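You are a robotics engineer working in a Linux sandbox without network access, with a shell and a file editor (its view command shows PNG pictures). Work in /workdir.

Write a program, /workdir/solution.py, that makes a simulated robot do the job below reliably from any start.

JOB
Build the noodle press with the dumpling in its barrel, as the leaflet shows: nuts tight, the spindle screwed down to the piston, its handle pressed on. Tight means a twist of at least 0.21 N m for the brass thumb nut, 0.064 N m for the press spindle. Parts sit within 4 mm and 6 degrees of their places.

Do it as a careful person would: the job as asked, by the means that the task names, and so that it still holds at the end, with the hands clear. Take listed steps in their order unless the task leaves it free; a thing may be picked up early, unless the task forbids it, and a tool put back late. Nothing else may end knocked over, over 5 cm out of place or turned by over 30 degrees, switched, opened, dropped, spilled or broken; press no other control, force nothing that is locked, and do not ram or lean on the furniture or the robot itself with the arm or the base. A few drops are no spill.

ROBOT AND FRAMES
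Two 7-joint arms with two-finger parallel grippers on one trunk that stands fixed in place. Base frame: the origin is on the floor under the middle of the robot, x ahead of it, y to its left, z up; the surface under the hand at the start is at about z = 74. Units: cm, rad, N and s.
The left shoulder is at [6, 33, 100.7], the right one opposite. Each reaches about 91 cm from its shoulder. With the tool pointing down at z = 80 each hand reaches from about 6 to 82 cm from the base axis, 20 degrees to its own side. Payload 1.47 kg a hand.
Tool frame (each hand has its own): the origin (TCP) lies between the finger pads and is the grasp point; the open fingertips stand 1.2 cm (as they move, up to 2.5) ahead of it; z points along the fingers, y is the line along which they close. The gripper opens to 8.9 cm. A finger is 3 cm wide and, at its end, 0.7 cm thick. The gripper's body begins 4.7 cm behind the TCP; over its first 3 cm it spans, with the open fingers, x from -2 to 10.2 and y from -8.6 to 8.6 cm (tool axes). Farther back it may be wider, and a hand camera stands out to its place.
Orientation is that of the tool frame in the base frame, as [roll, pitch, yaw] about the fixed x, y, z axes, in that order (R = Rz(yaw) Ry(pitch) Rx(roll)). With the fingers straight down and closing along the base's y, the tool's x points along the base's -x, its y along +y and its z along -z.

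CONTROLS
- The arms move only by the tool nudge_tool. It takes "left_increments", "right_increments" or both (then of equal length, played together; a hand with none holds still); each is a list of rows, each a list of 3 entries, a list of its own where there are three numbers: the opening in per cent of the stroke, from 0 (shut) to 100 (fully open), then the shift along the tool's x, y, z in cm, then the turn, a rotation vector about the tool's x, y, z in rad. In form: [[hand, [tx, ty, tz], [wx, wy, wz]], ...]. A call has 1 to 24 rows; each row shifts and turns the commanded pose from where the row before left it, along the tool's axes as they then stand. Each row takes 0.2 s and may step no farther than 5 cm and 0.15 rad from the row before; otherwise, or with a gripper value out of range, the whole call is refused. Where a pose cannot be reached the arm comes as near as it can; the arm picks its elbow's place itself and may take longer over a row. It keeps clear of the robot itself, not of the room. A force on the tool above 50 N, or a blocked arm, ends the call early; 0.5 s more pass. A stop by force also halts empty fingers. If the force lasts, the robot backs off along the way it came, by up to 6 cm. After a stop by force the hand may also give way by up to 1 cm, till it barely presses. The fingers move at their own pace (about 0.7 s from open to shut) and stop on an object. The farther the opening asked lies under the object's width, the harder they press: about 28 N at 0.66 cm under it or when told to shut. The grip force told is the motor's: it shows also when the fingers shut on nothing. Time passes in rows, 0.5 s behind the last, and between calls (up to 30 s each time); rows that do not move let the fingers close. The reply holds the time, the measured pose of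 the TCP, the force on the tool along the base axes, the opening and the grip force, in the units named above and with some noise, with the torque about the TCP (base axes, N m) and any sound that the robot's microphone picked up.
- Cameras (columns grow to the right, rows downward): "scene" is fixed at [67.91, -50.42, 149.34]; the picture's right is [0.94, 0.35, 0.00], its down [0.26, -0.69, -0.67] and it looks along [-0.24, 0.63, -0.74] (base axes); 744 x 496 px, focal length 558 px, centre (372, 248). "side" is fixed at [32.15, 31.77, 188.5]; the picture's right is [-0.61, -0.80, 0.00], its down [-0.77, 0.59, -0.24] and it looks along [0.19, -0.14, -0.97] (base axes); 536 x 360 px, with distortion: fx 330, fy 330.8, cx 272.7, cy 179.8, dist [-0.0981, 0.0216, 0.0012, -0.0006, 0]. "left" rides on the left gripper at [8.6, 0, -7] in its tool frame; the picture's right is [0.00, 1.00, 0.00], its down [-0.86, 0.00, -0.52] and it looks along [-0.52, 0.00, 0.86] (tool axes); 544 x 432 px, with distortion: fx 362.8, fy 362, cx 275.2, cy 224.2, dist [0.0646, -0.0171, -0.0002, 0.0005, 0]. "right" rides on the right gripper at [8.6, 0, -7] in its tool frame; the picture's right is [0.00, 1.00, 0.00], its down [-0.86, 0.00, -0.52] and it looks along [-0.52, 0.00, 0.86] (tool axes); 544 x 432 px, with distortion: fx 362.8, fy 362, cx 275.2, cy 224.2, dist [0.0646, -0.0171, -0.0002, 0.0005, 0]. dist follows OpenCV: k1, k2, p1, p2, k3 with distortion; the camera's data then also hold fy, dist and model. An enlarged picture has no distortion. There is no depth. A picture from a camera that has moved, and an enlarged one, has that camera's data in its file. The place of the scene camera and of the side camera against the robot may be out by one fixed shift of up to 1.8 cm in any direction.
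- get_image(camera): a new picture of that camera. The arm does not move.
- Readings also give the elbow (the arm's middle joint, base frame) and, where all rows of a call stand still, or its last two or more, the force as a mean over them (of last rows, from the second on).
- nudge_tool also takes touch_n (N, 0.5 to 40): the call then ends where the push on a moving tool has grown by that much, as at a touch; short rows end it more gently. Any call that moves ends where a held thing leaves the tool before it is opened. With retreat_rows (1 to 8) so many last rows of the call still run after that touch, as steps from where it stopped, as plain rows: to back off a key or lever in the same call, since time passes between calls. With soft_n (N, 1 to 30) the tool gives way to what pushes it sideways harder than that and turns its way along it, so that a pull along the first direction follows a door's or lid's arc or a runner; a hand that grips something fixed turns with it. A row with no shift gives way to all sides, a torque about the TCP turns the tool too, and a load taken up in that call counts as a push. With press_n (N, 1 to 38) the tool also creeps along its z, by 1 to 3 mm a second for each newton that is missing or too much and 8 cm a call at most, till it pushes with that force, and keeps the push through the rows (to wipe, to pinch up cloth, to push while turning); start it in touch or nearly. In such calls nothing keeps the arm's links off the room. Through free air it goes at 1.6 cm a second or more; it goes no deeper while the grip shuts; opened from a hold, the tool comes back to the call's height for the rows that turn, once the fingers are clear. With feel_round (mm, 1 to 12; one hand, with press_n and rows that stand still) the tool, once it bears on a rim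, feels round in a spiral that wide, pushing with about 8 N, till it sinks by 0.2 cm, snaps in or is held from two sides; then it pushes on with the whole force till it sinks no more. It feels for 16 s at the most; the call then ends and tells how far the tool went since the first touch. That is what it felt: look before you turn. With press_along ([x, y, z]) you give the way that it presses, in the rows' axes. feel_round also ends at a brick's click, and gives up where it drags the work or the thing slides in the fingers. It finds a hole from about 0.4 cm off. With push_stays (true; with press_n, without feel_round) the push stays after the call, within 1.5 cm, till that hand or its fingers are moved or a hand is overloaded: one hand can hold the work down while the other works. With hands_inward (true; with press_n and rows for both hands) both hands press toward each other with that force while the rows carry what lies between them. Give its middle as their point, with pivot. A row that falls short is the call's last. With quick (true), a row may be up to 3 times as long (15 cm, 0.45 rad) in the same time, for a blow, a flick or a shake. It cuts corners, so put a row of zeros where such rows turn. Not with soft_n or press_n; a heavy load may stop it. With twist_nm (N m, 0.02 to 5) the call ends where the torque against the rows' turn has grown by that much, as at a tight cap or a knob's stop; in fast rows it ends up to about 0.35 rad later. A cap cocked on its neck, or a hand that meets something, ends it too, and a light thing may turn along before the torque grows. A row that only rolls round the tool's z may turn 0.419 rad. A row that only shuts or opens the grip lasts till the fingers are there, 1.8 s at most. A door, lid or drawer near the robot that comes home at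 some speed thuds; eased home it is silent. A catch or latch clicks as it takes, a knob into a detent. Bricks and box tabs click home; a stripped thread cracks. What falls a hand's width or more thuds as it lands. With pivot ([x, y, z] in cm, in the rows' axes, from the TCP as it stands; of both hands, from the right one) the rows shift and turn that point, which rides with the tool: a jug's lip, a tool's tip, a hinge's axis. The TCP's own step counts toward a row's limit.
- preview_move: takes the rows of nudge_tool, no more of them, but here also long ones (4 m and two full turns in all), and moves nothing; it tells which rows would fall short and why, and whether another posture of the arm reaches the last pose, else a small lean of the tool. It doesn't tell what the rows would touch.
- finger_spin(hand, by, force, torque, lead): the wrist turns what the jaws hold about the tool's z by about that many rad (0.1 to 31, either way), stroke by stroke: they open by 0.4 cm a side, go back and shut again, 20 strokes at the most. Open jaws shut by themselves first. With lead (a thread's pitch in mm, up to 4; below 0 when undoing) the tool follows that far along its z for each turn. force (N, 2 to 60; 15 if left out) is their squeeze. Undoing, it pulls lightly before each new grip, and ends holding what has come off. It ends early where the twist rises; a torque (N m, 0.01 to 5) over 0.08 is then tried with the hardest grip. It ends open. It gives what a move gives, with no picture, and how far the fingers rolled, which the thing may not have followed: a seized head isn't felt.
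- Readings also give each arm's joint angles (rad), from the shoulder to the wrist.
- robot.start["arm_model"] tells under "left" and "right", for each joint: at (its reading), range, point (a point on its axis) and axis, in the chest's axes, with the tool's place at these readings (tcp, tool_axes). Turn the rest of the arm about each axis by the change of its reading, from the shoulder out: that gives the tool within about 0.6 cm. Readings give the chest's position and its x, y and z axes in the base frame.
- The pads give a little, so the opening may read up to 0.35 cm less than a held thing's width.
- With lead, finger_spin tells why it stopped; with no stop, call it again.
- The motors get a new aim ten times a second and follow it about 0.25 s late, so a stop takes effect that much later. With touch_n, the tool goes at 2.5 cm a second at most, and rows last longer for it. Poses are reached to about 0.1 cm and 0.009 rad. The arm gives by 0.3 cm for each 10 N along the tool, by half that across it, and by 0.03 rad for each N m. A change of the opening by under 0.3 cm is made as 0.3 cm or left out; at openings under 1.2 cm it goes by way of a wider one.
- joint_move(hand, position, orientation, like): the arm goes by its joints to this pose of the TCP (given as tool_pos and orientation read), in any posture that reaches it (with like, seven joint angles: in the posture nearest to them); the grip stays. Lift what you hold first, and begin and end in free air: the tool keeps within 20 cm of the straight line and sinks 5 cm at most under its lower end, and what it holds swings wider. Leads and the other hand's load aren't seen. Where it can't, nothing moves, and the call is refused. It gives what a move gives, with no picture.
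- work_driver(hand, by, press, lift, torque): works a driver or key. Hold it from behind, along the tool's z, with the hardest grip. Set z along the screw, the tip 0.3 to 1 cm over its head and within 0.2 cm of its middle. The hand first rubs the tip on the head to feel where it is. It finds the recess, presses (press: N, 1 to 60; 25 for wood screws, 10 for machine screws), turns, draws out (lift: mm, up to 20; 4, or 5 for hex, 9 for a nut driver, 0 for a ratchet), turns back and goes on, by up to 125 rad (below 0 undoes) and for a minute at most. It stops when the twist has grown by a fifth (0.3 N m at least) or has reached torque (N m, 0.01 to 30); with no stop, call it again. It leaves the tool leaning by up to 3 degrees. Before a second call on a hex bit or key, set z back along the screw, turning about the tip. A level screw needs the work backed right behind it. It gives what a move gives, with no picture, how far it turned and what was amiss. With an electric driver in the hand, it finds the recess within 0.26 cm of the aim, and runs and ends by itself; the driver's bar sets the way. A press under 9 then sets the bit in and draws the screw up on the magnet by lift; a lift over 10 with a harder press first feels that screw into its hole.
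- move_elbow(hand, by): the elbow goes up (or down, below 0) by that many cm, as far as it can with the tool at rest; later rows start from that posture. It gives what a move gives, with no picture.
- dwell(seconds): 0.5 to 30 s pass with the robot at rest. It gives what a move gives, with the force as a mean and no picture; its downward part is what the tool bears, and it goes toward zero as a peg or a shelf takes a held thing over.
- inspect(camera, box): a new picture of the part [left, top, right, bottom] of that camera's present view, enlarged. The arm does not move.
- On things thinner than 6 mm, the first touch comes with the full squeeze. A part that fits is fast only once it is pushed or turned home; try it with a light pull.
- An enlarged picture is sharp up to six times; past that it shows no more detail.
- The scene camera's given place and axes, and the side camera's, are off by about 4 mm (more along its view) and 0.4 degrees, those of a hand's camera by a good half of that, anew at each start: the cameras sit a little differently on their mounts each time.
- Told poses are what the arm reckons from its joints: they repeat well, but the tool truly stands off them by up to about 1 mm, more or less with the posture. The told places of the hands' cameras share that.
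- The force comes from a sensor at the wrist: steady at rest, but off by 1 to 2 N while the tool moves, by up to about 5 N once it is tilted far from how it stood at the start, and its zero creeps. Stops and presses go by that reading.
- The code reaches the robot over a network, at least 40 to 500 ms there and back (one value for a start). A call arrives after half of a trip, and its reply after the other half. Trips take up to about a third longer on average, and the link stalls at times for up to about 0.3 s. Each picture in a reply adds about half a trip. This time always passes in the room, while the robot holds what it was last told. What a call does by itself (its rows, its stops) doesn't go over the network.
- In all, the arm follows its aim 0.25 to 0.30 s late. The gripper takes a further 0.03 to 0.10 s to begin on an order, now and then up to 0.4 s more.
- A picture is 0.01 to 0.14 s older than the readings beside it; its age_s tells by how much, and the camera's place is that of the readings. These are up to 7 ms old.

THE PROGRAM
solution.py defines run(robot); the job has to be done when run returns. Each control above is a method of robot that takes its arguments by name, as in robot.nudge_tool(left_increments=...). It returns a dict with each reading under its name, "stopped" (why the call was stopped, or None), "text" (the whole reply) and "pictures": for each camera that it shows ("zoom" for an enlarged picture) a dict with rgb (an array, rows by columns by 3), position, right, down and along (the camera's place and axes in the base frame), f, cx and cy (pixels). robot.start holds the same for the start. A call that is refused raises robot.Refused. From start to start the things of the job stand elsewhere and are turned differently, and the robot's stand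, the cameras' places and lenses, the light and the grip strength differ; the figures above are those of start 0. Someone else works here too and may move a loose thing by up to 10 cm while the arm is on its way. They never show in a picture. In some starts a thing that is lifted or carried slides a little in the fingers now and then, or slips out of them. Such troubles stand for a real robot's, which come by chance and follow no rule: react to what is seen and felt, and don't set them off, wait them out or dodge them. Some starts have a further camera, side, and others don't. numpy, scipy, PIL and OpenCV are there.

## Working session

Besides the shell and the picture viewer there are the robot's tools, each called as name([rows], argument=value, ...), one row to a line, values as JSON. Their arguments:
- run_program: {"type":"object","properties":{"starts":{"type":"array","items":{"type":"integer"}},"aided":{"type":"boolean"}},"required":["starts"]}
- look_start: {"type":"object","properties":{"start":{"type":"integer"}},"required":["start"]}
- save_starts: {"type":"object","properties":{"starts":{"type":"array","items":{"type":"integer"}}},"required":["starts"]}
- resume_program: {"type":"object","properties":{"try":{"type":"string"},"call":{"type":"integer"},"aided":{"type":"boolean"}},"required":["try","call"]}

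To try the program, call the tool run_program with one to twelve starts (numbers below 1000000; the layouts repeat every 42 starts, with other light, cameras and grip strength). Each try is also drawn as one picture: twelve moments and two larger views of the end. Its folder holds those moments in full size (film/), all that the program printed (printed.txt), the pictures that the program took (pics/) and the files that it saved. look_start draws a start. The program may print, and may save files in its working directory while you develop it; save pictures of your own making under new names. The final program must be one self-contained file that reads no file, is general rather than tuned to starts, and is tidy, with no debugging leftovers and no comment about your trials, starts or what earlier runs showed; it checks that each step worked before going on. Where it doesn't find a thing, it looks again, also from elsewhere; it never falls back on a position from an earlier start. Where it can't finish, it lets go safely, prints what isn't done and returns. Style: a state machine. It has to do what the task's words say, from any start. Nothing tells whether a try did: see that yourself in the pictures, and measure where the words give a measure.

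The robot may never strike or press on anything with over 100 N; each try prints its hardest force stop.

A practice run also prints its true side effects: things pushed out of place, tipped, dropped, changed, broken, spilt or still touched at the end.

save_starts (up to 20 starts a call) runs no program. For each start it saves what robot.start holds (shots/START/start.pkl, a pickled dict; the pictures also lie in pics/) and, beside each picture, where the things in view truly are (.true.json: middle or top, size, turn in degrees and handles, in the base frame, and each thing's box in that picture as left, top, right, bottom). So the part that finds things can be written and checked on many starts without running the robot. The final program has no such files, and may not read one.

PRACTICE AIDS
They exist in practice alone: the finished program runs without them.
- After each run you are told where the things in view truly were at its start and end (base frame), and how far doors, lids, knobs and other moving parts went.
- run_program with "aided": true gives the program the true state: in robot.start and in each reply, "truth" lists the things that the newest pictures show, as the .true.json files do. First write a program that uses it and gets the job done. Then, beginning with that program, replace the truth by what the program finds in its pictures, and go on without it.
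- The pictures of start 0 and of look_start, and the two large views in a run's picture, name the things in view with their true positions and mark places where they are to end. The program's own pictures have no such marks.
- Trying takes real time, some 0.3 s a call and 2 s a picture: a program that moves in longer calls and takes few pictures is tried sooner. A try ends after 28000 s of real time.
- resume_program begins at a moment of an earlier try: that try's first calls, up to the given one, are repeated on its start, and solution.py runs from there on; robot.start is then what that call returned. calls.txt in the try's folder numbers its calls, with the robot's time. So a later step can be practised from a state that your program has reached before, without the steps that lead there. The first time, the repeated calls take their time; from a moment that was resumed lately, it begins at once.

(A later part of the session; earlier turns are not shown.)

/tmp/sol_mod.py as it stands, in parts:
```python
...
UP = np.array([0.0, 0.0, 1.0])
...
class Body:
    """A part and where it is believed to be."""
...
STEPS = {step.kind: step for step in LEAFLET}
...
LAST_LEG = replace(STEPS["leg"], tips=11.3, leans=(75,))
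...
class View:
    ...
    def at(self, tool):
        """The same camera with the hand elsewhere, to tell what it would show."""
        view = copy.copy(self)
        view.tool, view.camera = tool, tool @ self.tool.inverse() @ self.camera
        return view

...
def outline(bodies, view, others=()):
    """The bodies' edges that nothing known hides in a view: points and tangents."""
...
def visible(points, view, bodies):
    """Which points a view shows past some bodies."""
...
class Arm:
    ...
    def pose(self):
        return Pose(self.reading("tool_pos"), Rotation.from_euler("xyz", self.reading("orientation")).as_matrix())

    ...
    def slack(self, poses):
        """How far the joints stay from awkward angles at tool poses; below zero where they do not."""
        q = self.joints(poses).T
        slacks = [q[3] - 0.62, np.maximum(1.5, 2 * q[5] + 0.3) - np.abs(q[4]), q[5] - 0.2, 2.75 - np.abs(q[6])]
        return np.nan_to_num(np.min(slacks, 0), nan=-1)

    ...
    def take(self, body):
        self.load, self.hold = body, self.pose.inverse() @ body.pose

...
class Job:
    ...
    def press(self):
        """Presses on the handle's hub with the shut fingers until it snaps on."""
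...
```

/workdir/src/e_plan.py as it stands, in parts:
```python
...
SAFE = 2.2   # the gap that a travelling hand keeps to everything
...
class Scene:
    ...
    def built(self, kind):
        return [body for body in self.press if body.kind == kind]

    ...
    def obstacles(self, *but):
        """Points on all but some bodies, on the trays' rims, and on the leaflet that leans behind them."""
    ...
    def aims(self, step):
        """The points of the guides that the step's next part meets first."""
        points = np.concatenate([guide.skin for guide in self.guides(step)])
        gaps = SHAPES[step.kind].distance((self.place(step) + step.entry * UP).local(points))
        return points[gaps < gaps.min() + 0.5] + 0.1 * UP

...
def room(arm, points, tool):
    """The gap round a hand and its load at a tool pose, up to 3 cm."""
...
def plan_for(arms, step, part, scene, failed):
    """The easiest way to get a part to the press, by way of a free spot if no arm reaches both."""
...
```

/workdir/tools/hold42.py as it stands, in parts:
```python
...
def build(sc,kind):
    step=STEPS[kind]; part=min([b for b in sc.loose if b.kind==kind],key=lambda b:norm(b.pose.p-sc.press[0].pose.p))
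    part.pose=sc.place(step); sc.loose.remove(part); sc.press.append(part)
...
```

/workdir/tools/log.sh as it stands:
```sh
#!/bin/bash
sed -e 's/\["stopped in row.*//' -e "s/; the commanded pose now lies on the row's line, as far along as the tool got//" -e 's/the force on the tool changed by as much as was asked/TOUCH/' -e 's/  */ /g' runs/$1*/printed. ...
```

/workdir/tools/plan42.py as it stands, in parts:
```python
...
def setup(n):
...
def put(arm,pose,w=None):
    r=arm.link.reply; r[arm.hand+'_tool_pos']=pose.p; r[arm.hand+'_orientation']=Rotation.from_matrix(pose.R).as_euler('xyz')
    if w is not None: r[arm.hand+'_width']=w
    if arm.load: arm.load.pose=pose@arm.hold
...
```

View /tmp/o.png

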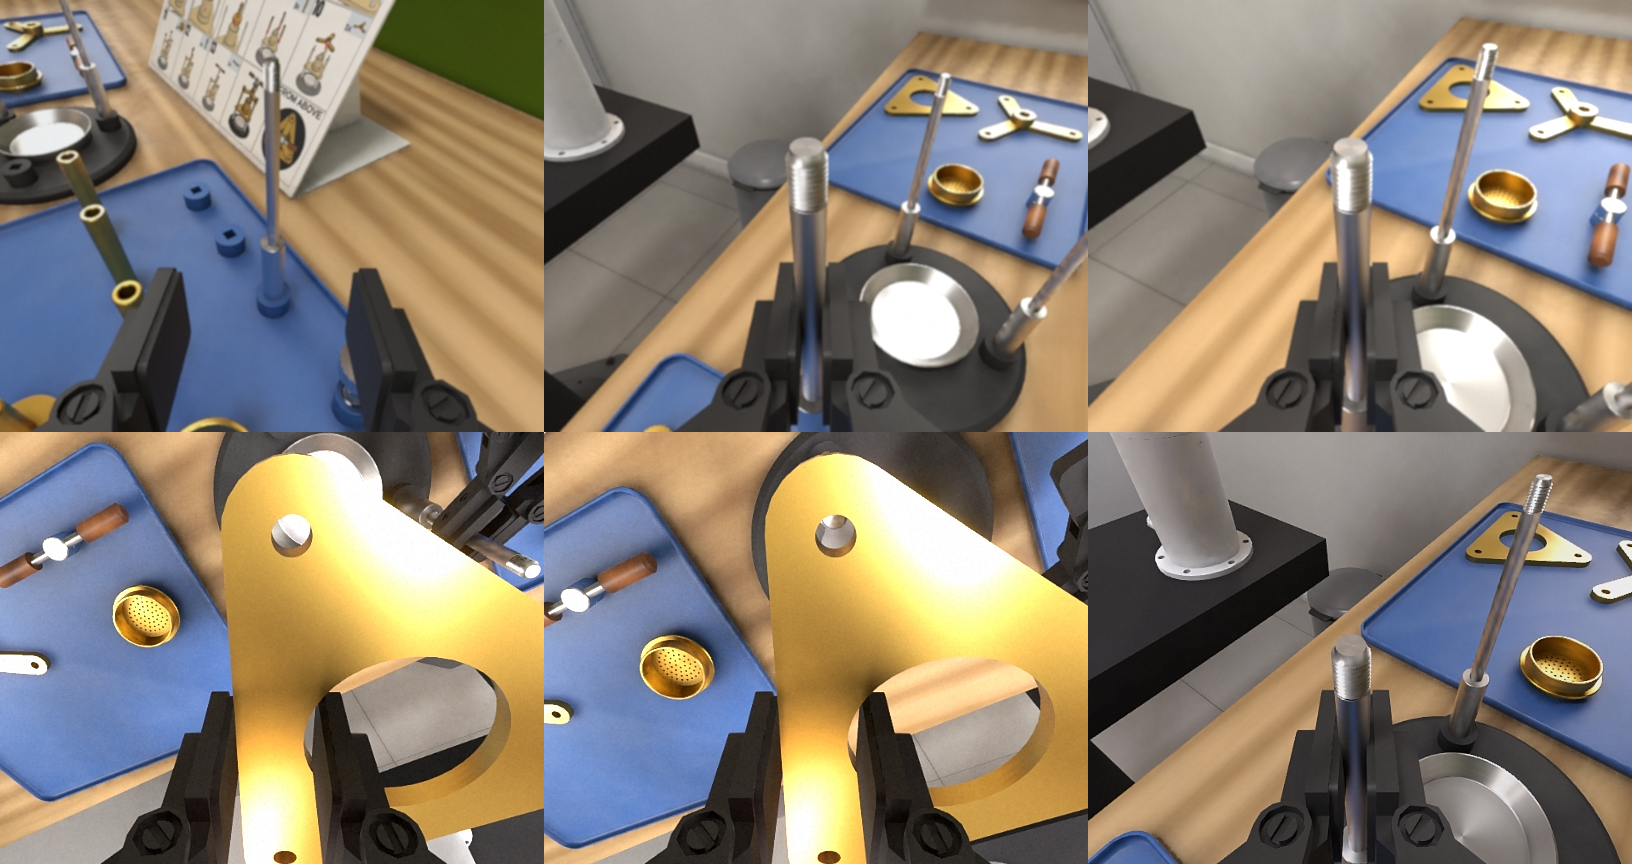

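```bash
cd /workdir; for r in runs/06[35]_*; do awk '/^ALIGN plate/{p=1} p&&/track foot/{print $NF; exit}' $r/log.txt; done 2>/dev/null | tr '\n' ' '; echo; for n in 1 10; do awk '/^SEAT leg/{n++} n>=3' runs/072_start$n/log.txt | cut -c1-150 | sed 's/stopped in row/stop/' | awk '/^REACH plate/{s=1;print} /^ALIGN plate/{s=0} /^RELEASE plate/{s=1} !s' | grep -v "nudge [345] {'touch_n': 7}" | head -62; done
```

```text
0.62 0.63 0.66 0.56 0.61 0.59 0.61 0.55 0.59 0.62 0.59 0.60 
SEAT leg call 105 t 254 
   #107 [259.6] R nudge 16 {'touch_n': 5} p[53.21  2.85 90.34] f[-1.1  1.  -0.9] t[ 0.03  0.02 -0.02] w0.75 g27.8 q[ 0.98  1.48 -1.99] stop 
   #108 [264.9] R nudge 22 {'press_n': 2.5} p[53.11  2.74 89.79] f[-0.9  0.5 -1.2] t[-0.03  0.   -0.03] w0.75 g28.0 q[ 1.02  1.68 -2.04] 
   #109 [268.2] R nudge 16 {'touch_n': 4} p[53.1   2.73 88.97] f[-1.   0.7  0.7] t[-0.03  0.01 -0.02] w0.75 g27.9 q[ 1.01  1.68 -2.05] stop 
   #110 [270.3] R nudge 6  p[53.12  2.82 88.96] f[-1.4  1.1  3.7] t[0.01 0.05 0.01] w0.75 g27.8 q[ 1.    1.62 -2.03] 
      gap -0.01
HOLD leg call 110 t 270 
CHOOSE plate call 110 t 270 
REACH plate call 110 t 270 left lean 0 facing 330->330 
ALIGN plate call 118 t 283 
   #119 [287.1] L nudge 15  p[ 55.77  14.86 104.7 ] f[-0.3 -0.1 -5. ] t[ 0.18 -0.1   0.  ] w2.52 g28.3 q[ 0.1   1.59 -0.15] 
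   #120 [287.1] L get_i   p[ 55.77  14.86 104.7 ] f[-0.3 -0.1 -5. ] t[ 0.18 -0.1   0.  ] w2.52 g28.3 q[ 0.1   1.59 -0.15] 
      TRUE three-cornered plate [55.6, 11.4, 102.4] -91.0 0 [101.9, 102.8]
      track plate d[-0.12  0.07  0.02] r[-0.07  0.07 -0.46] -> [ 53.72  11.51 101.99] yaw -0.1 like 0.86
      track foot+ d[ 0.06 -0.21 -0.  ] r[ 0.    0.   -1.52] -> [56.34  9.72 74.  ] yaw -1.1 like 0.47
      fit leg+ d[ 0. -0.  0.] r[0. 0. 0.] -> [63.54  9.57 75.5 ] top [63.54  9.57 95.4 ] yaw -1.1 like 0.39
   #121 [292.8] L nudge 19 {'touch_n': 7} p[58.47 13.   99.1 ] f[ 0.  -0.2 -4.3] t[ 0.19 -0.09  0.  ] w2.52 g27.9 q[ 0.1   1.59 -0.15] 
   #122 [292.8] L get_i   p[58.47 13.   99.1 ] f[ 0.  -0.2 -4.3] t[ 0.19 -0.09  0.  ] w2.52 g27.9 q[ 0.1   1.59 -0.15] 
      TRUE three-cornered plate [58.3, 9.6, 96.8] -92.0 0 [96.4, 97.3]
      track plate d[ 0.01 -0.03  0.03] r[-0.2  -0.17 -0.47] -> [56.38  9.63 96.43] yaw -1.4 like 0.86
SEAT plate call 122 t 293 
   #124 [297.6] L nudge 15 {'touch_n': 5} p[58.48 13.15 98.13] f[ 0.1 -0.5 -2. ] t[0.22 0.03 0.01] w2.52 g28.4 q[ 0.1   1.62 -0.15] stop 9 (
   #126 [302.2] L nudge 16 {'touch_n': 5} p[58.6  13.07 98.12] f[ 0.3 -0.1 -2.3] t[ 0.12 -0.09  0.  ] w2.52 g27.7 q[ 0.1   1.61 -0.14] stop 
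   #128 [306.8] L nudge 16 {'touch_n': 5} p[58.29 13.17 98.14] f[ 0.4 -0.1 -2.6] t[ 0.08 -0.1   0.02] w2.52 g27.6 q[ 0.1   1.62 -0.14] stop 
   #130 [311.1] L nudge 15 {'touch_n': 5} p[58.36 12.99 98.13] f[-0.1 -0.2 -2.2] t[ 0.11 -0.16  0.  ] w2.52 g28.1 q[ 0.11  1.61 -0.14] stop 
   #132 [315.6] L nudge 15 {'touch_n': 5} p[58.51 13.21 98.12] f[ 0.1 -0.7 -2. ] t[ 0.22 -0.11  0.01] w2.52 g28.0 q[ 0.11  1.61 -0.15] stop 
   #134 [320.0] L nudge 15 {'touch_n': 5} p[58.22 13.09 98.12] f[ 0.1 -0.6 -2.2] t[ 0.13 -0.17  0.01] w2.52 g28.2 q[ 0.11  1.62 -0.14] stop 
   #136 [324.6] L nudge 15 {'touch_n': 5} p[58.49 12.95 98.14] f[-0.2  0.2 -2.4] t[ 0.1  -0.2  -0.02] w2.52 g28.3 q[ 0.11  1.61 -0.13] stop 
   #138 [329.0] L nudge 15 {'touch_n': 5} p[58.51 12.99 98.14] f[-0.4  0.1 -2.5] t[ 0.08 -0.23 -0.01] w2.52 g27.6 q[ 0.11  1.6  -0.15] stop 
   #140 [333.5] L nudge 15 {'touch_n': 5} p[58.32 13.13 98.11] f[-0.1  0.1 -2.9] t[ 0.11 -0.15  0.  ] w2.52 g28.2 q[ 0.11  1.61 -0.13] stop 
   #142 [337.7] L nudge 16 {'touch_n': 5} p[58.71 13.1  98.12] f[-0.6  0.1 -2.1] t[ 0.08  0.12 -0.1 ] w2.52 g28.1 q[ 0.11  1.6  -0.14] stop 
   #144 [342.1] L nudge 15 {'touch_n': 5} p[58.71 13.25 98.13] f[ 0.1 -0.2 -2.4] t[ 0.03 -0.03  0.  ] w2.52 g28.1 q[ 0.11  1.61 -0.15] stop 
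   #146 [346.4] L nudge 15 {'touch_n': 5} p[58.53 13.36 98.15] f[ 0.1 -0.4 -2.3] t[ 0.07 -0.05 -0.01] w2.52 g27.5 q[ 0.11  1.62 -0.15] stop 
   #148 [350.8] L nudge 14 {'touch_n': 5} p[58.31 13.4  98.  ] f[-0.1 -0.4 -3.8] t[ 0.2  -0.04  0.  ] w2.52 g28.1 q[ 0.11  1.63 -0.14] stop 
   #150 [355.9] L nudge 16 {'touch_n': 5} p[58.1  13.25 97.91] f[ 0.4  0.2 -3.9] t[ 0.1  -0.01  0.01] w2.52 g28.1 q[ 0.11  1.64 -0.14] stop 
   #152 [360.6] L nudge 15 {'touch_n': 5} p[58.15 13.1  98.05] f[ 0.1  0.2 -2.6] t[ 0.04 -0.01  0.  ] w2.52 g28.0 q[ 0.11  1.63 -0.14] stop 
   #154 [365.2] L nudge 16 {'touch_n': 5} p[58.14 12.87 98.15] f[ 0.4  0.  -2. ] t[ 0.16 -0.03  0.  ] w2.49 g28.0 q[ 0.12  1.62 -0.13] stop 
   #156 [369.6] L nudge 15 {'touch_n': 5} p[58.31 12.78 98.15] f[-0.3 -0.4 -2. ] t[ 0.17 -0.21  0.  ] w2.49 g28.2 q[ 0.12  1.61 -0.13] stop 
   #158 [374.0] L nudge 15 {'touch_n': 5} p[58.51 12.77 98.15] f[-0.1 -0.2 -2. ] t[ 0.15 -0.16  0.  ] w2.49 g28.2 q[ 0.12  1.61 -0.14] stop 
   #160 [378.4] L nudge 15 {'touch_n': 5} p[58.62 12.9  98.14] f[ 0.6 -0.3 -2. ] t[ 0.21 -0.04  0.  ] w2.49 g27.4 q[ 0.12  1.6  -0.14] stop 
TROUBLE it does not go in
RECOVER plate call 160 t 378 
   #161 [380.2] L nudge 5  p[ 58.62  12.88 101.6 ] f[-0.1 -0.4 -4.3] t[ 0.22 -0.09 -0.01] w2.49 g27.9 q[ 0.12  1.51 -0.14] 
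ALIGN plate call 161 t 380 
   #162 [382.0] L nudge 4  p[ 61.48  18.29 104.58] f[ 0.3 -0.4 -4.4] t[ 0.22 -0.05  0.01] w2.49 g28.4 q[ 0.08  1.37 -0.25] 
   #163 [382.0] L get_i   p[ 61.48  18.29 104.58] f[ 0.3 -0.4 -4.4] t[ 0.22 -0.05  0.01] w2.49 g28.4 q[ 0.08  1.37 -0.25] 
      TRUE three-cornered plate [61.3, 14.9, 102.2] -91.0 0 [101.8, 102.7]
      track plate d[-0.02 -0.02  0.04] r[-0.18  0.12  0.16] -> [ 59.39  14.91 101.91] yaw -0.8 like 0.84
      track foot+ d[-0.18  0.29 -0.  ] r[0.   0.   1.27] -> [56.15 10.01 74.  ] yaw 0.1 like 0.56
      fit leg+ d[0.01 0.01 0.  ] r[0. 0. 0.] -> [63.37 10.02 75.5 ] top [63.37 10.02 95.4 ] yaw 0.1 like 0.6
   #164 [388.7] L nudge 24 {'touch_n': 7} p[58.14 13.37 98.93] f[ 0.1 -0.2 -4.4] t[ 0.17 -0.07  0.  ] w2.49 g28.3 q[ 0.12  1.61 -0.13] 
   #165 [388.7] L get_i   p[58.14 13.37 98.93] f[ 0.1 -0.2 -4.4] t[ 0.17 -0.07  0.  ] w2.49 g28.3 q[ 0.12  1.61 -0.13] 
      TRUE three-cornered plate [58.0, 10.0, 96.6] -90.0 0 [96.2, 97.0]
      track plate d[ 0.04  0.05 -0.01] r[-0.05 -0.03  0.11] -> [56.13 10.04 96.23] yaw -0.3 like 0.85
SEAT plate call 165 t 389 
   #167 [394.9] L nudge 16 {'touch_n': 5} p[58.19 13.32 97.04] f[ 0.4 -0.8 -4.5] t[ 0.18 -0.04  0.04] w2.49 g28.1 q[ 0.12  1.65 -0.12] 
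   #168 [397.9] L nudge 11 {'touch_n': 10} p[58.17 13.33 94.83] f[ 0.3 -1.2 -4.3] t[ 0.17 -0.05  0.06] w2.49 g27.6 q[ 0.12  1.7  -0.11] 
   #169 [400.4] R nudge 6  p[58.06 -6.66 91.78] f[-0.3  0.7  0.2] t[-0.04 -0.01  0.  ] w5.57 g0.0 q[ 0.96  1.42 -1.98] 
   #170 [406.0] R nudge 24  p[ 46.99 -48.27 106.05] f[ 1.2 -0.5 -0.5] t[0.08 0.16 0.  ] w5.57 g0.0 q[ 0.96  2.13 -0.94] 
   #171 [408.3] R nudge 7  p[ 44.04 -59.12 109.84] f[ 0.7  0.1 -0.3] t[ 0.    0.11 -0.01] w5.57 g0.0 q[ 1.28  1.68 -0.46] 
   #172 [412.6] L nudge 17 {'touch_n': 10} p[58.13 13.44 86.44] f[ 0.4 -0.6 -4.5] t[ 0.22 -0.02  0.  ] w2.49 g27.7 q[ 0.11  1.82 -0.1 ] 
   #173 [415.8] L nudge 15 {'touch_n': 8} p[58.16 13.46 85.96] f[ 0.  -0.3 -2. ] t[ 0.15 -0.13 -0.03] w2.49 g28.1 q[ 0.11  1.83 -0.1 ] stop 
SEAT leg call 105 t 229 
   #107 [234.1] R nudge 16 {'touch_n': 5} p[46.95 18.12 89.69] f[-0.3  0.7 -1.7] t[ 0.06 -0.09 -0.07] w0.76 g27.8 q[-1.67  1.45 -1.53] 
   #108 [237.1] R nudge 16 {'touch_n': 4} p[46.97 18.11 88.9 ] f[0.2 1.5 0.3] t[ 0.14 -0.14 -0.07] w0.76 g27.4 q[-1.68  1.44 -1.54] stop 12 
   #109 [238.9] R nudge 6  p[47.   18.14 88.9 ] f[-0.1  1.3  3.3] t[ 0.12 -0.15 -0.11] w0.76 g27.9 q[-1.67  1.37 -1.55] 
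      gap -0.01
HOLD leg call 109 t 239 
CHOOSE plate call 109 t 239 
REACH plate call 109 t 239 left lean 0 facing 330->330 
ALIGN plate call 117 t 249 
   #118 [252.8] L nudge 15  p[ 49.96  29.97 104.66] f[ 0.3  0.1 -4.2] t[ 0.15 -0.04  0.01] w2.51 g27.6 q[ 0.15  1.95 -0.53] 
   #119 [252.8] L get_i   p[ 49.96  29.97 104.66] f[ 0.3  0.1 -4.2] t[ 0.15 -0.04  0.01] w2.51 g27.6 q[ 0.15  1.95 -0.53] 
      TRUE three-cornered plate [49.6, 26.5, 102.4] -94.0 0 [101.9, 102.8]
      track plate d[-0.08 -0.14  0.03] r[-0.13  0.1  -0.39] -> [ 47.68  26.56 102.02] yaw -3.5 like 0.83
      track foot+ d[-0.08 -0.1  -0.  ] r[0.   0.   0.44] -> [50.19 24.96 74.  ] yaw -2.9 like 0.51
      fit leg+ d[ 0. -0. -0.] r[0.   0.   0.01] -> [57.38 24.59 75.5 ] top [57.38 24.59 95.4 ] yaw -2.9 like 0.44
   #120 [257.7] L nudge 18 {'touch_n': 7} p[52.51 28.36 98.91] f[-0.1  0.  -4.2] t[ 0.15 -0.1   0.01] w2.51 g27.7 q[ 0.18  2.   -0.47] 
   #121 [257.7] L get_i   p[52.51 28.36 98.91] f[-0.1  0.  -4.2] t[ 0.15 -0.1   0.01] w2.51 g27.7 q[ 0.18  2.   -0.47] 
      TRUE three-cornered plate [52.2, 24.9, 96.6] -93.0 0 [96.2, 97.0]
      track plate d[-0.04  0.04 -0.  ] r[-0.05 -0.04 -0.17] -> [50.23 24.99 96.23] yaw -3.1 like 0.81
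SEAT plate call 121 t 258 
   #123 [262.9] L nudge 16 {'touch_n': 5} p[52.46 28.4  96.99] f[-0.1 -0.7 -3.9] t[ 0.19 -0.1   0.03] w2.51 g27.8 q[ 0.17  2.04 -0.47] 
   #124 [265.9] L nudge 12 {'touch_n': 10} p[52.43 28.4  94.76] f[ 0.  -0.5 -4.2] t[ 0.17 -0.09  0.03] w2.51 g27.9 q[ 0.17  2.08 -0.46] 
   #125 [269.0] R nudge 6  p[53.6   9.73 91.55] f[-0.8  0.6  0.2] t[-0.02 -0.06 -0.04] w5.51 g0.1 q[-1.64  1.19 -1.57] 
   #126 [274.4] R nudge 24  p[ 46.06 -42.87 106.25] f[-0.2  0.5  0. ] t[-0.06 -0.03 -0.04] w5.51 g0.0 q[-0.7   2.29  0.02] 
   #127 [276.7] R nudge 8  p[ 43.78 -58.88 110.16] f[0.  0.3 0.2] t[-0.03 -0.01 -0.01] w5.51 g0.2 q[-1.03  1.73  0.1 ] 
   #128 [277.5] R nudge 1  p[ 43.99 -58.98 110.05] f[0.2 0.2 0.2] t[-0.03  0.01 -0.01] w5.51 g0.1 q[-1.05  1.72  0.08] 
   #129 [281.5] L nudge 17 {'touch_n': 10} p[52.42 28.4  86.56] f[ 0.1 -0.1 -4. ] t[ 0.17 -0.08  0.01] w2.51 g28.2 q[ 0.17  2.2  -0.44] 
   #130 [284.6] L nudge 16 {'touch_n': 8} p[52.43 28.4  85.91] f[ 0.1  0.  -2.8] t[ 0.13 -0.12  0.01] w2.51 g27.8 q[ 0.17  2.2  -0.44] stop 
      gap 0.05
```

```bash
cd /workdir; cat > /tmp/q3.py <<'EOF'
from hold42 import *
for n in map(int,sys.argv[1:]):
    link,arms,sc=setup(n); L,R=arms
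    for a in arms: put(a,a.parking)
    for k in ('dish','leg','leg'): build(sc,k)
    leg=[b for b in sc.loose if b.kind=='leg'][0]; plate=[b for b in sc.loose if b.kind=='plate'][0]
    place=sc.place(LAST_LEG); pl=plan_for([R],LAST_LEG,leg,sc,[]); build(sc,'leg'); sc.hands=[Body('hand',place@pl.put.pose)]
    st=STEPS['plate']; pp=plan_for([L],st,plate,sc,[]); put(L,plate.pose@pp.take.pose,st.width); L.take(plate)
    L.last_view.width=2.5
    hover=pp.tool(sc.place(st))+(st.entry+3.5)*UP; pts=sc.obstacles(plate)
    print(n,'facing',pp.put.facing*57.3)
    for z in (0,3,6):
      for x in (0,-3,-6):
        row=''
        for y in (-12,-9,-6,-3,0,3,6,9,12):
            tool=hover+(hover.R@[x,y,0]*[1,1,0]+z*UP); v=L.last_view.at(tool); load=[Body('plate',tool@L.hold)]
            ok=L.slack([tool])[0]>0 and room(L,pts,tool)>SAFE
            O=sc.press+sc.hands+load
            tops=visible(sc.aims(st),v,O).mean(); e=len(outline([sc.press[0]],v,O)[0]); l=len(outline(sc.built('leg'),v,O)[0])
            row+=f"{'' if ok else 'X':>2}{tops:.1f}/{e:3d}/{l:3d} "
        print(f"z{z} x{x:2d}",row)
EOF
PYTHONPATH=tools:$PYTHONPATH python3 /tmp/q3.py 1 25
```

```text
1 facing 330.0243082596077
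z0 x 0   0.0/115/135   0.0/145/208   0.4/143/272   0.1/ 96/122   0.0/120/ 45  X0.3/111/145  X0.6/114/272  X0.5/129/279  X0.2/148/248 
z0 x-3   0.0/ 87/  0   0.2/102/ 58   0.2/101/106   0.0/ 93/ 83   0.0/ 97/ 93   0.0/ 96/ 54   0.2/ 81/140  X0.2/102/139  X0.2/118/143 
z0 x-6   0.0/ 81/ 21   0.0/ 79/ 12   0.3/ 86/ 58   0.1/ 84/ 78   0.0/ 95/ 92   0.5/ 90/133   0.5/ 82/205   0.2/ 93/140   0.1/ 99/147 
z3 x 0   0.0/148/168   0.5/150/253   0.5/139/259   0.1/ 98/141   0.0/117/ 54  X0.2/110/140  X0.4/110/260  X0.5/129/279  X0.2/149/268 
z3 x-3   0.0/115/ 11   0.3/110/ 65   0.2/105/ 99   0.1/ 93/ 92   0.2/ 95/106   0.1/ 92/ 55   0.2/ 76/132  X0.2/ 99/139  X0.2/114/140 
z3 x-6   0.0/ 98/ 24   0.0/ 88/ 27   0.0/ 88/ 76   0.0/ 99/ 75   0.1/ 94/122   0.4/ 85/106   0.5/ 82/190   0.2/ 96/142   0.3/ 96/166 
z6 x 0   0.5/167/207   0.5/147/251   0.5/140/255   0.3/102/164   0.0/112/ 69   0.2/106/141   0.5/107/261   0.5/130/279   0.5/147/298 
z6 x-3   0.0/136/ 26   0.1/111/ 82   0.0/108/ 79   0.0/ 93/101   0.2/ 96/106   0.2/ 82/ 47   0.2/ 71/123   0.2/ 98/142   0.2/114/140 
z6 x-6   0.0/124/ 41   0.0/ 90/ 57   0.0/ 90/ 74   0.0/101/ 95   0.2/ 91/147   0.3/ 78/ 90   0.5/ 85/179   0.2/ 97/150   0.3/ 92/175 
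25 facing 90.00662952534756
z0 x 0   0.0/116/125   0.0/133/198   0.4/130/264   0.1/ 97/136   0.0/123/ 51   0.3/123/146   0.6/138/253  X0.5/177/269  X0.2/189/232 
z0 x-3   0.0/ 92/  3   0.2/ 93/ 61   0.2/ 96/111  X0.0/ 82/110  X0.0/ 90/122  X0.0/100/ 86  X0.2/121/130  X0.2/132/144  X0.2/152/134 
z0 x-6   0.0/ 91/ 21  X0.0/ 74/ 12  X0.3/ 81/ 58  X0.1/ 83/ 91  X0.0/ 95/122  X0.5/ 85/177  X0.5/103/252  X0.2/130/147  X0.1/145/156 
z3 x 0   0.0/142/163   0.5/142/247   0.5/133/275   0.1/ 98/162   0.0/120/ 55   0.2/121/142  X0.4/133/243  X0.5/180/279  X0.2/188/254 
z3 x-3   0.0/115/ 12   0.3/108/ 65   0.2/100/111  X0.1/ 84/118  X0.2/ 87/140  X0.2/ 97/ 90  X0.2/113/117  X0.2/130/130  X0.2/154/124 
z3 x-6   0.0/101/ 24  X0.0/ 89/ 27  X0.0/ 84/ 76  X0.0/ 96/104  X0.1/ 92/153  X0.5/ 84/160  X0.5/100/245  X0.2/135/154  X0.3/141/179 
z6 x 0   0.5/160/208   0.5/139/259   0.5/126/278   0.3/101/202   0.0/113/ 79   0.2/120/142  X0.5/130/244  X0.5/178/293  X0.5/190/279 
z6 x-3   0.0/132/ 27   0.1/104/ 83   0.0/100/103   0.1/ 86/129   0.2/ 95/140  X0.2/ 94/ 79  X0.2/111/103  X0.2/128/123  X0.2/153/117 
z6 x-6   0.0/122/ 42   0.0/ 83/ 58   0.0/ 82/ 92   0.0/ 99/126   0.2/ 88/168  X0.3/ 83/148  X0.5/109/232  X0.2/142/161  X0.3/140/195 
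```

```bash
cd /workdir; ls; wc -l src/*.py; ls runs | tail -8
```

```text
dev
pics
runs
shots
solution.py
src
start0
tools
v
  204 src/a_geometry.py
  169 src/b_parts.py
  410 src/c_vision.py
  182 src/d_arm.py
  302 src/e_plan.py
  658 src/f_job.py
 1925 total
071_start27
071_start3
071_start5
071_start7
072_start0
072_start1
072_start10
072_start7
```

```bash
cd /workdir; cat src/f_job.py | head -420
```

```text
# ----------------------------------------------------------------------------- the job

MOUNT_PLAY = np.array([0.3, 0.3, 0.3, 0.006, 0.006, 0.006])
PATIENCE = 7    # troubles with one part before the job is given up
NEAR = [Pose(), *(Pose(polar(0.16, k * math.pi / 3)) for k in (0, 2, 4, 1, 3, 5))]  # where a part is tried first
WIDE = [Pose(polar(0.32, k * math.pi / 5)) for k in range(10)]                      # and then
WIGGLE = [*np.linspace(0.03, 0.18, 6), *np.linspace(0.15, -0.18, 12), *[-0.14] * 4]  # turns that let a square peg in


class State(enum.Enum):
    SURVEY = enum.auto()        # find the trays and all parts
    CHOOSE = enum.auto()        # pick the next part, the hand and the grasp
    REACH = enum.auto()         # bring the hand up to the part
    GRASP = enum.auto()         # take it and lift it
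    PUT_DOWN = enum.auto()      # stand it on a tray, to be taken anew
    ALIGN = enum.auto()         # carry it to the press and line it up
    SEAT = enum.auto()          # lower it into its place
    HOLD = enum.auto()          # keep hold of the last leg while the other hand goes on
    RELEASE = enum.auto()       # let go and draw back
    CHECK = enum.auto()         # see that it sits where it should
    SCREW = enum.auto()         # turn it tight
    PRESS = enum.auto()         # press it on from above
    RECOVER = enum.auto()       # get clear after trouble
    SEARCH = enum.auto()        # find a part that is not where it was
    FIND_PRESS = enum.auto()    # find the press where it has been moved
    GAUGE = enum.auto()         # feel how far a long part has slid in the fingers
    FINISH = enum.auto()
    GIVE_UP = enum.auto()
    END = enum.auto()


class Job:
    """The state machine: each state is the method of its name, which returns the next state."""

    def __init__(self, robot):
        self.link = Link(robot)
        self.arms = [Arm(self.link, hand) for hand in ("right", "left")]
        self.arm = None         # the one at work
        self.helper = None      # the other one while it holds the last leg; else it is parked
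        self.scene = Scene()
        self.todo = [step for step in LEAFLET for _ in range(step.count)]
        self.part = self.plan = None
        self.origin = None      # where the held part was taken
        self.failed = []        # the plans that ran into trouble with this part, once for each trouble

    @property
    def step(self):
        return self.todo[0]

    @property
    def free_arms(self):
        return [arm for arm in self.arms if arm is not self.helper]

    def run(self, state=State.SURVEY):
        while state is not State.END:
            try:
                state = self.enter(state)
            except Trouble as trouble:
                print(f"{self.step.kind if self.todo else 'at the end'}: {trouble}")
                self.failed.append(self.plan)
                if state in (State.FINISH, State.GIVE_UP):
                    state = State.END
                elif state is State.SURVEY or len(self.failed) > PATIENCE + 1:
                    state = State.GIVE_UP
                else:
                    state = State.RECOVER

    def enter(self, state):
        return getattr(self, state.name.lower())()

    # ------------------------------------------------------------------ moving and looking

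    def park(self, arm):
        if norm(arm.pose.p - arm.parking.p) > 2:
            arm.move(*route(arm, arm.parking, self.scene))

    def travel(self, arm, goal, **options):
        """Moves a hand to goal round everything, with the other one out of the way."""
        if arm is not self.arm:
            if self.arm:
                self.park(self.arm)
            self.arm = arm
        if abs(arm.reading("joint angles")[2]) > 0.9 and not arm.load and norm(goal.p - arm.pose.p) > 15:
            self.park(arm)
            arm.unwind()
        arm.move(*route(arm, goal, self.scene), **options)

    def look_from(self, arm, tool):
        """The views from a tool pose: one, or none if there is no such pose or no way to it."""
        with contextlib.suppress(NoWay):
            if tool:
                self.travel(arm, tool)
                return [arm.look()]
        return []

    def look_round(self, arm, target, stations):
        """Views of target from (turn, lean, distance) stations, or from this side of those out of reach."""
        views, points = [], self.scene.obstacles(arm.load)
        for turn, lean, distance in stations:
            tools = (arm.viewpoint(target, turn, lean, distance), arm.viewpoint(target, turn / 2, 40, distance))
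            usable = (tool for tool in tools if arm.slack([tool])[0] > 0 and room(arm, points, tool) > SAFE)
            views += self.look_from(arm, next(usable, None))
        return views

    def see_press(self, views, step=0.2, count=5):
        """Corrects the press's pose as this hand sees it; tells whether it is where it was.

        The dish has play in its seat, so it tells nothing and is only taken along.
        """
        scene = self.scene
        foot, before = scene.press[0], scene.press[0].pose
        seen = follow_sliding(views, [body for body in scene.press if body.kind != "dish"], step, count, scene.bodies)
        for dish in scene.built("dish"):
            dish.pose = foot.pose @ before.inverse() @ dish.pose
        return seen > LIKELY and norm(foot.pose.p - before.p) < 0.6

    # ------------------------------------------------------------------------------ survey

    def survey(self):
        views = {arm: [arm.last_view] for arm in self.arms}
        for arm in self.arms:
            arm.unwind()
        for arm, y in zip(self.arms + self.arms[1:], (-20, 20, 58)):
            views[arm] += self.look_round(arm, np.array([52, y, TRAY]), [(0, 22, 44)])
        rounds = [[(95, 0, 45), (-95, 0, 45), (0, 30, 40)], [(50, 15, 41), (-50, 15, 41), (140, 0, 45)]]
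        for stations in rounds:
            trays = find_trays(sum(views.values(), []), (54, 18), (40, 76))
            for arm in self.arms if trays else ():
                tray = min(trays, key=lambda tray: abs(tray.pose.p[1] - 40 * arm.side))
                views[arm] += self.look_round(arm, tray.pose(TRAY * UP), stations)
            self.take_stock(views)
            if not self.missing():
                return State.CHOOSE
        raise Trouble("not found: " + ", ".join(self.missing()))

    def surveyor(self, point):
        """The arm on whose side of the trays' middle a point lies; the left one has the foot, too."""
        return self.arms[int(point[1] > np.mean([tray.pose.p[1] for tray in self.scene.trays]) - 9)]

    def missing(self):
        found = [body.kind for body in self.scene.bodies]
        return [kind for kind, count in [("foot", 1)] + [(step.kind, step.count) for step in LEAFLET]
                if found.count(kind) < count]

    def take_stock(self, views):
        """Finds the trays and the parts in both hands' views, and corrects the cameras' poses by them."""
        scene, every = self.scene, sum(views.values(), [])
        scene.loose, scene.press, scene.holders = [], [], []
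        for kinds, reach in ((("foot", "dish", "plate", "cup", "barrel", "dumpling", "piston", "yoke", "nut"), 0.7),
                             (("leg", "sleeve", "spindle", "handle"), 0.3)):
            scene.trays = find_trays(every, (54, 18), (40, 76))
            if not scene.trays:
                return
            found = [each for kind in kinds for each in self.candidates(every, kind)]
            for score, body in sorted(found, key=first, reverse=True):
                if score > FAINT and body.kind in self.missing() and scene.is_free(body, 0.15):
                    (scene.press if body.kind == "foot" else scene.loose).append(body)
            for arm in self.arms:
                own = [Group([body], [0.5, 0.5, 0, 0, 0, 0.05 * bool(body.shape.period)])
                       for body in scene.bodies if self.surveyor(body.pose.p) is arm]
                arm.mount = fit(views[arm], own, reach, scene.bodies, MOUNT_PLAY)
        for body in scene.press:
            body.pose = upright(body.pose.p, wrap(body.pose.yaw, THIRD))
        scene.holders = [Body(STANDS[body.kind], upright([*body.pose.p[:2], TRAY]))
                         for body in scene.loose if body.kind in STANDS]

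    def candidates(self, views, kind):
        """Places where the views show a part standing: the foot on the table, the others on the trays."""
        def floor(places):
            depth, tray = self.scene.depth(places), TRAY + 0.1 * (kind in IN_HOLDERS)
            return np.where(depth < -5, TABLE, np.nan) if kind == "foot" else np.where(depth > 1, tray, np.nan)

        most = 2 if kind == "foot" else 4 + STEPS[kind].count
        found = search(views, kind, Pose(), (54, 18), (34, 70), floor, most, self.scene.bodies)
        for _, body in found if kind in IN_HOLDERS else ():
            body.pose = upright(body.pose.p, max(self.scene.trays, key=lambda tray: tray.depth(body.pose.p)).pose.yaw)
        return found

    # --------------------------------------------------------------------- fetching a part

    def choose(self):
        if not self.todo:
            return State.FINISH
        if self.part not in self.scene.loose:
            self.part = min((body for body in self.scene.loose if body.kind == self.step.kind),
                            key=lambda body: norm(body.pose.p - self.scene.press[0].pose.p))
        task = (self.part, self.scene, list(filter(None, self.failed)))
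        self.todo[0] = STEPS[self.step.kind]
        if self.step.kind == "leg" and len(self.scene.built("leg")) == 2 and len(self.failed) < 3:
            plate = next(body for body in self.scene.loose if body.kind == "plate")
            arm = max(self.arms, key=lambda arm: norm(plate.pose.p - arm.shoulder))
            with contextlib.suppress(Trouble):
                self.plan, self.todo[0] = plan_for([arm], LAST_LEG, *task), LAST_LEG
                return State.REACH
        self.plan = (plan_righting if self.part.is_toppled else plan_for)(self.free_arms, self.step, *task)
        return State.REACH

    def reach(self):
        arm, part, scene = self.plan.arm, self.part, self.scene
        arm.grip(self.step.opening)
        for height, step in ((3, 0.3), (0, 0.15)):
            self.travel(arm, self.plan.take.near(part.pose) + height * UP)
            seen = follow_sliding([arm.look()], [part], step, 4, scene.loose + scene.press)
            if seen <= (FAINT if part.kind in IN_HOLDERS or part.is_toppled else CLEAR):
                raise Trouble("it is not where it was")
        return State.GRASP

    def come_in(self, grasp):
        """Brings the open fingers round the part, feeling for anything in their way."""
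        arm, near, goal = self.arm, grasp.near(self.part.pose), self.part.pose @ grasp.pose
        arm.follow([near, *arm.between(near, goal, 0.5)], touch_n=7)
        if norm(arm.pose.p - goal.p) > 0.3:
            raise Trouble("the fingers met something on their way in")

    def is_held(self):
        """Whether the part is between the fingers: by the feel, or by sight if it is too soft for that."""
        arm, step = self.arm, self.step
        if abs(arm.width - step.width) > 0.3 + 0.15 * step.width:
            return False
        return arm.reading("gripper_force") > 0.55 or step.kind == "dumpling" and is_pale([arm.look()], self.part)

    def check_hold(self):
        if not self.is_held():
            raise Trouble("it is not in the fingers")

    def grasp(self):
        arm, self.origin = self.arm, self.part.pose
        self.come_in(self.plan.take)
        if self.step.squeeze:   # the fingers stop beside a soft part first, so as not to hit it at speed
            arm.grip(self.step.width + 0.25)
        arm.grip(self.step.squeeze)
        self.check_hold()
        arm.take(self.part)
        arm.hold.p[1] = self.plan.take.pose.inverse().p[1]
        arm.move(arm.pose + 3.5 * UP, step=0.8)
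        self.check_hold()
        return State.PUT_DOWN if self.plan.spot else State.ALIGN

    def see_load(self):
        """Takes a view, and corrects the held part's pose by it: it may have slid down or along the pads."""
        self.check_hold()
        arm, view = self.arm, self.arm.look()
        if self.step.kind == "dumpling" or self.step is LAST_LEG:   # squeezed out of shape, or out of sight
            return view
        along = polar(1, heading(arm.pose.R[:, 1]) + math.pi / 2)
        slides = [Pose(shift * along) for shift in np.arange(-1.6, 1.7, 0.2)]
        slides += [Pose(-shift * UP) for shift in np.arange(0.2, self.step.overlap, 0.15) if not self.step.probes]
        if self.step.kind == "leg" and self.plan in self.failed:    # meeting something may have tilted it
            pads = arm.pose @ Pose((fingertip(self.step.width) - 1.5) * UP)
            slides += [pads @ Pose(R=rot([0, tilt, 0])) @ pads.inverse() for tilt in np.arange(-0.2, 0.2, 0.015)]
        play = [0.2, 0.1, 0.1, 0.03, 0.02, 0.003] if self.step.kind == "dish" else [0.2, 0.05, 0.03, 0.003, 0.02, 0.003]
        before = arm.load.pose.R
        track([view], [arm.load], arm.pose, play, slides, 0.2, 0.1, self.scene.press)
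        if self.step.kind == "leg" and norm(rotvec(before.T @ arm.load.pose.R)) < 0.022:
            arm.load.pose = Pose(arm.load.pose.p, before)   # seen from above, so small a tilt is unsure
        arm.take(arm.load)
        return view

    def put_down(self):
        arm, part, spot = self.arm, self.part, self.plan.spot
        self.travel(arm, self.plan.tool(spot) + 4.5 * UP)
        self.see_load()
        arm.move(self.plan.tool(spot) + 3.1 * UP)
        arm.creep(-3.6 * UP, 5, 0.15)
        self.arm.let_go(self.step)
        if not part.is_toppled:
            part.pose = upright(part.pose.p, part.pose.yaw)
        part.pose = part.pose + (spot(part.shape.skin)[:, 2].min() - part.skin[:, 2].min()) * UP
        self.failed.append(None)
        return State.CHOOSE if len(self.failed) <= PATIENCE else State.GIVE_UP

    # ---------------------------------------------------------------------- building it in

    def gap(self):
        """How far the part is above its place."""
        return self.part.pose.p[2] - self.scene.place(self.step).p[2]

    def hover(self, height, aside=Pose()):
        """The tool pose that holds the part that far above where it meets its guide."""
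        return self.plan.tool(self.scene.place(self.step) @ aside) + (self.step.entry + height) * UP

    def lower(self, gap, touch, pace):
        """Lowers the held part to that gap, or until it meets that force."""
        if self.gap() > gap:
            self.arm.creep((gap - self.gap()) * UP, touch, pace)
        self.check_hold()

    def see_place(self, view):
        """Corrects the poses of the press and of the part's guides; tells whether the press is there."""
        if not self.see_press([view]):
            return False
        guides, frame = self.scene.guides(self.step), upright(self.scene.press[0].pose.p)
        if guides[0].kind != "foot":
            fit([view], [Group(guides, [0.05, 0.05, 0, 0, 0, 0.002], frame)], 0.25, self.scene.bodies)
        return True

    def align(self):
        arm, scene, hover = self.arm, self.scene, self.hover(3.5 + self.step.sag)
        backs = (-8, -12, -4) if self.step is LAST_LEG else (0,)
        shifts = sorted(itertools.product((0, -3), (0, 3, -3, 6, -6), (0, 3)), key=norm)
        tools = [hover + (hover.R @ [x, y, back] * [1, 1, 0] + z * UP) for back in backs for x, y, z in shifts]
        self.travel(arm, lookout(arm, tools, scene.aims(self.step), scene) or hover)
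        if not self.see_place(self.see_load()):
            return State.FIND_PRESS
        self.travel(arm, self.hover(0.9), step=0.4, touch_n=7)
        view = self.see_load()
        if visible(scene.aims(self.step), view, scene.bodies).mean() > 0.2 and not self.see_place(view):
            raise Trouble("the press does not show")
        return State.SEAT

    def has_entered(self):
        return self.gap() < self.step.entry - min(self.step.entry, 0.9) / 2

    def feel_way(self, asides):
        """Tries the held part at poses beside its place until it goes in; tells whether it did."""
        arm, points = self.arm, self.scene.obstacles(self.part)
        for aside in asides:
            over = self.hover(1.1, aside)
            lifted = arm.pose + (over.p[2] - arm.pose.p[2]) * UP
            if abs(aside.yaw) > 0.1 and (clearance(points, over, arm.width) < 0.5 or arm.slack([over])[0] < 0):
                continue
            if not arm.follow([lifted, *arm.between(lifted, over), self.hover(0.5, aside)], touch_n=7):
                self.lower(max(self.step.entry - 0.9, 0) - 0.1, 5, 0.1)
                if self.step.kind == "leg" and not self.has_entered():
                    poses = [arm.swung(angle) for angle in WIGGLE]
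                    arm.press_down(2.5, list(itertools.compress(poses, arm.slack(poses) > -0.1)))
            self.check_hold()
            if self.has_entered():
                return True
        return False

    def seat(self):
        step, asides = self.step, NEAR + WIDE
        if step.kind in ("plate", "yoke"):
            asides = NEAR + [upright(yaw=-0.02), upright(yaw=0.02)] + WIDE
        elif step.kind == "leg" and self.failed.count(self.plan) % 2:   # its square peg may be turned
            asides = [aside @ upright(yaw=turn) for aside in NEAR[:4] for turn in (0.39, 0.78, -0.78, -0.39)]
        self.link.heard.clear()
        if not self.feel_way(asides):
            raise Trouble("it does not go in")
        if self.helper:
            self.lower(self.room_over(self.helper), 10, 0.2)
            self.relieve()
        for _ in range(3):
            if self.gap() > 1:
                self.lower(0.7, 10, 0.5)
        for depth, push in [(0.6 + push / 30, push) for push in step.pushes] or [(0, 4)]:
            self.lower(-depth, push, 0.1)
            if self.gap() < 0.25:
                break
        if not -0.45 < self.gap() < min(max(step.entry - 0.9, 0.45), 3.7):
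            raise Trouble("it does not come to rest in its place")
        if step.kind == "leg":
            self.free_peg()
        return State.HOLD if step is LAST_LEG else State.RELEASE

    def free_peg(self):
        """Turns a leg's square peg to one end of its play and back to the middle, where it does not bind."""
        self.arm.follow([self.arm.swung(angle) + -0.2 * UP for angle in (0, 0.1, 0.1, 0.043, 0.043, 0.043)])

    def build_in(self):
        scene, part = self.scene, self.part
        part.pose = scene.place(self.step)
        if part.kind == "dumpling":
            part.pose.p[2] = scene.built("barrel")[0].pose.p[2]
        scene.loose.remove(part)
        scene.press.append(part)

    def release(self):
        self.arm.let_go(self.step)
        self.build_in()
        return State.CHECK

    def room_over(self, arm):
        """How near to its place the plate can come while that hand holds a leg."""
        return arm.pose.p[2] + 3.2 - self.scene.place(STEPS["plate"]).p[2]

    def hold(self):
        self.check_hold()
        if self.room_over(self.arm) > STEPS["plate"].entry - 1:     # the leg has slid, and too little of it is free
            return State.RELEASE
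        self.build_in()
        self.helper, self.scene.hands = self.arm, [Body("hand", self.arm.pose)]
        self.helper.load, self.arm = None, self.free_arms[0]
        return self.done()

    def relieve(self):
        """Takes the hand that holds the last leg, if one does, off it and out of the way."""
        if helper := self.helper:
            self.helper, self.scene.hands = None, []
            helper.let_go(LAST_LEG)
            self.park(helper)

    def inspect_press(self, aims):
        """Views of the press from where the hand sees the most of some points."""
        arm, stations = self.arm, itertools.product((24, 32), (0, 15, 30, -15), (0, 40, -40, 80, -80, 120, -120))
        tools = [arm.viewpoint(aims.mean(0), turn, lean, distance) for distance, lean, turn in stations]
        tools.sort(key=lambda tool: norm(tool.p - arm.pose.p) + 10 * abs(arm.turn(tool) - arm.turn(arm.pose)))
        return self.look_from(arm, lookout(arm, tools, aims, self.scene)) or [arm.look()]

    def is_snapped(self):
        return self.part.kind == "handle" and "snap" in self.link.heard

    def is_in_place(self, body, views):
        """Whether the views show a part upright in its place; a leg that they miss gets a second look."""
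        found, others = Body(body.kind, body.pose), [other for other in self.scene.bodies if other is not body]
        if body.kind == "leg":
            seen = follow_leaning(views, found, others) or follow_leaning(
                self.look_round(self.arm, body.middle, [(50, 0, 38), (-50, 0, 38)]), found, others)
            return seen > 0 and found.pose.tilt < 0.04
        fit(views, [Group([found], [0.3, 0.3, 0.3, 0.04, 0.04, 0])], 0.5, others)
        if max(likeness([view], [found], others) or 0 for view in views) < LIKELY:
            return False
        if body.kind == "dumpling":
            return is_pale(views[1:], found, in_brass=True)
        off = found.middle - body.middle
        return self.is_snapped() or (norm(off[:2]) < 0.39 and abs(off[2]) < 0.55 and found.pose.tilt < 0.09)
```

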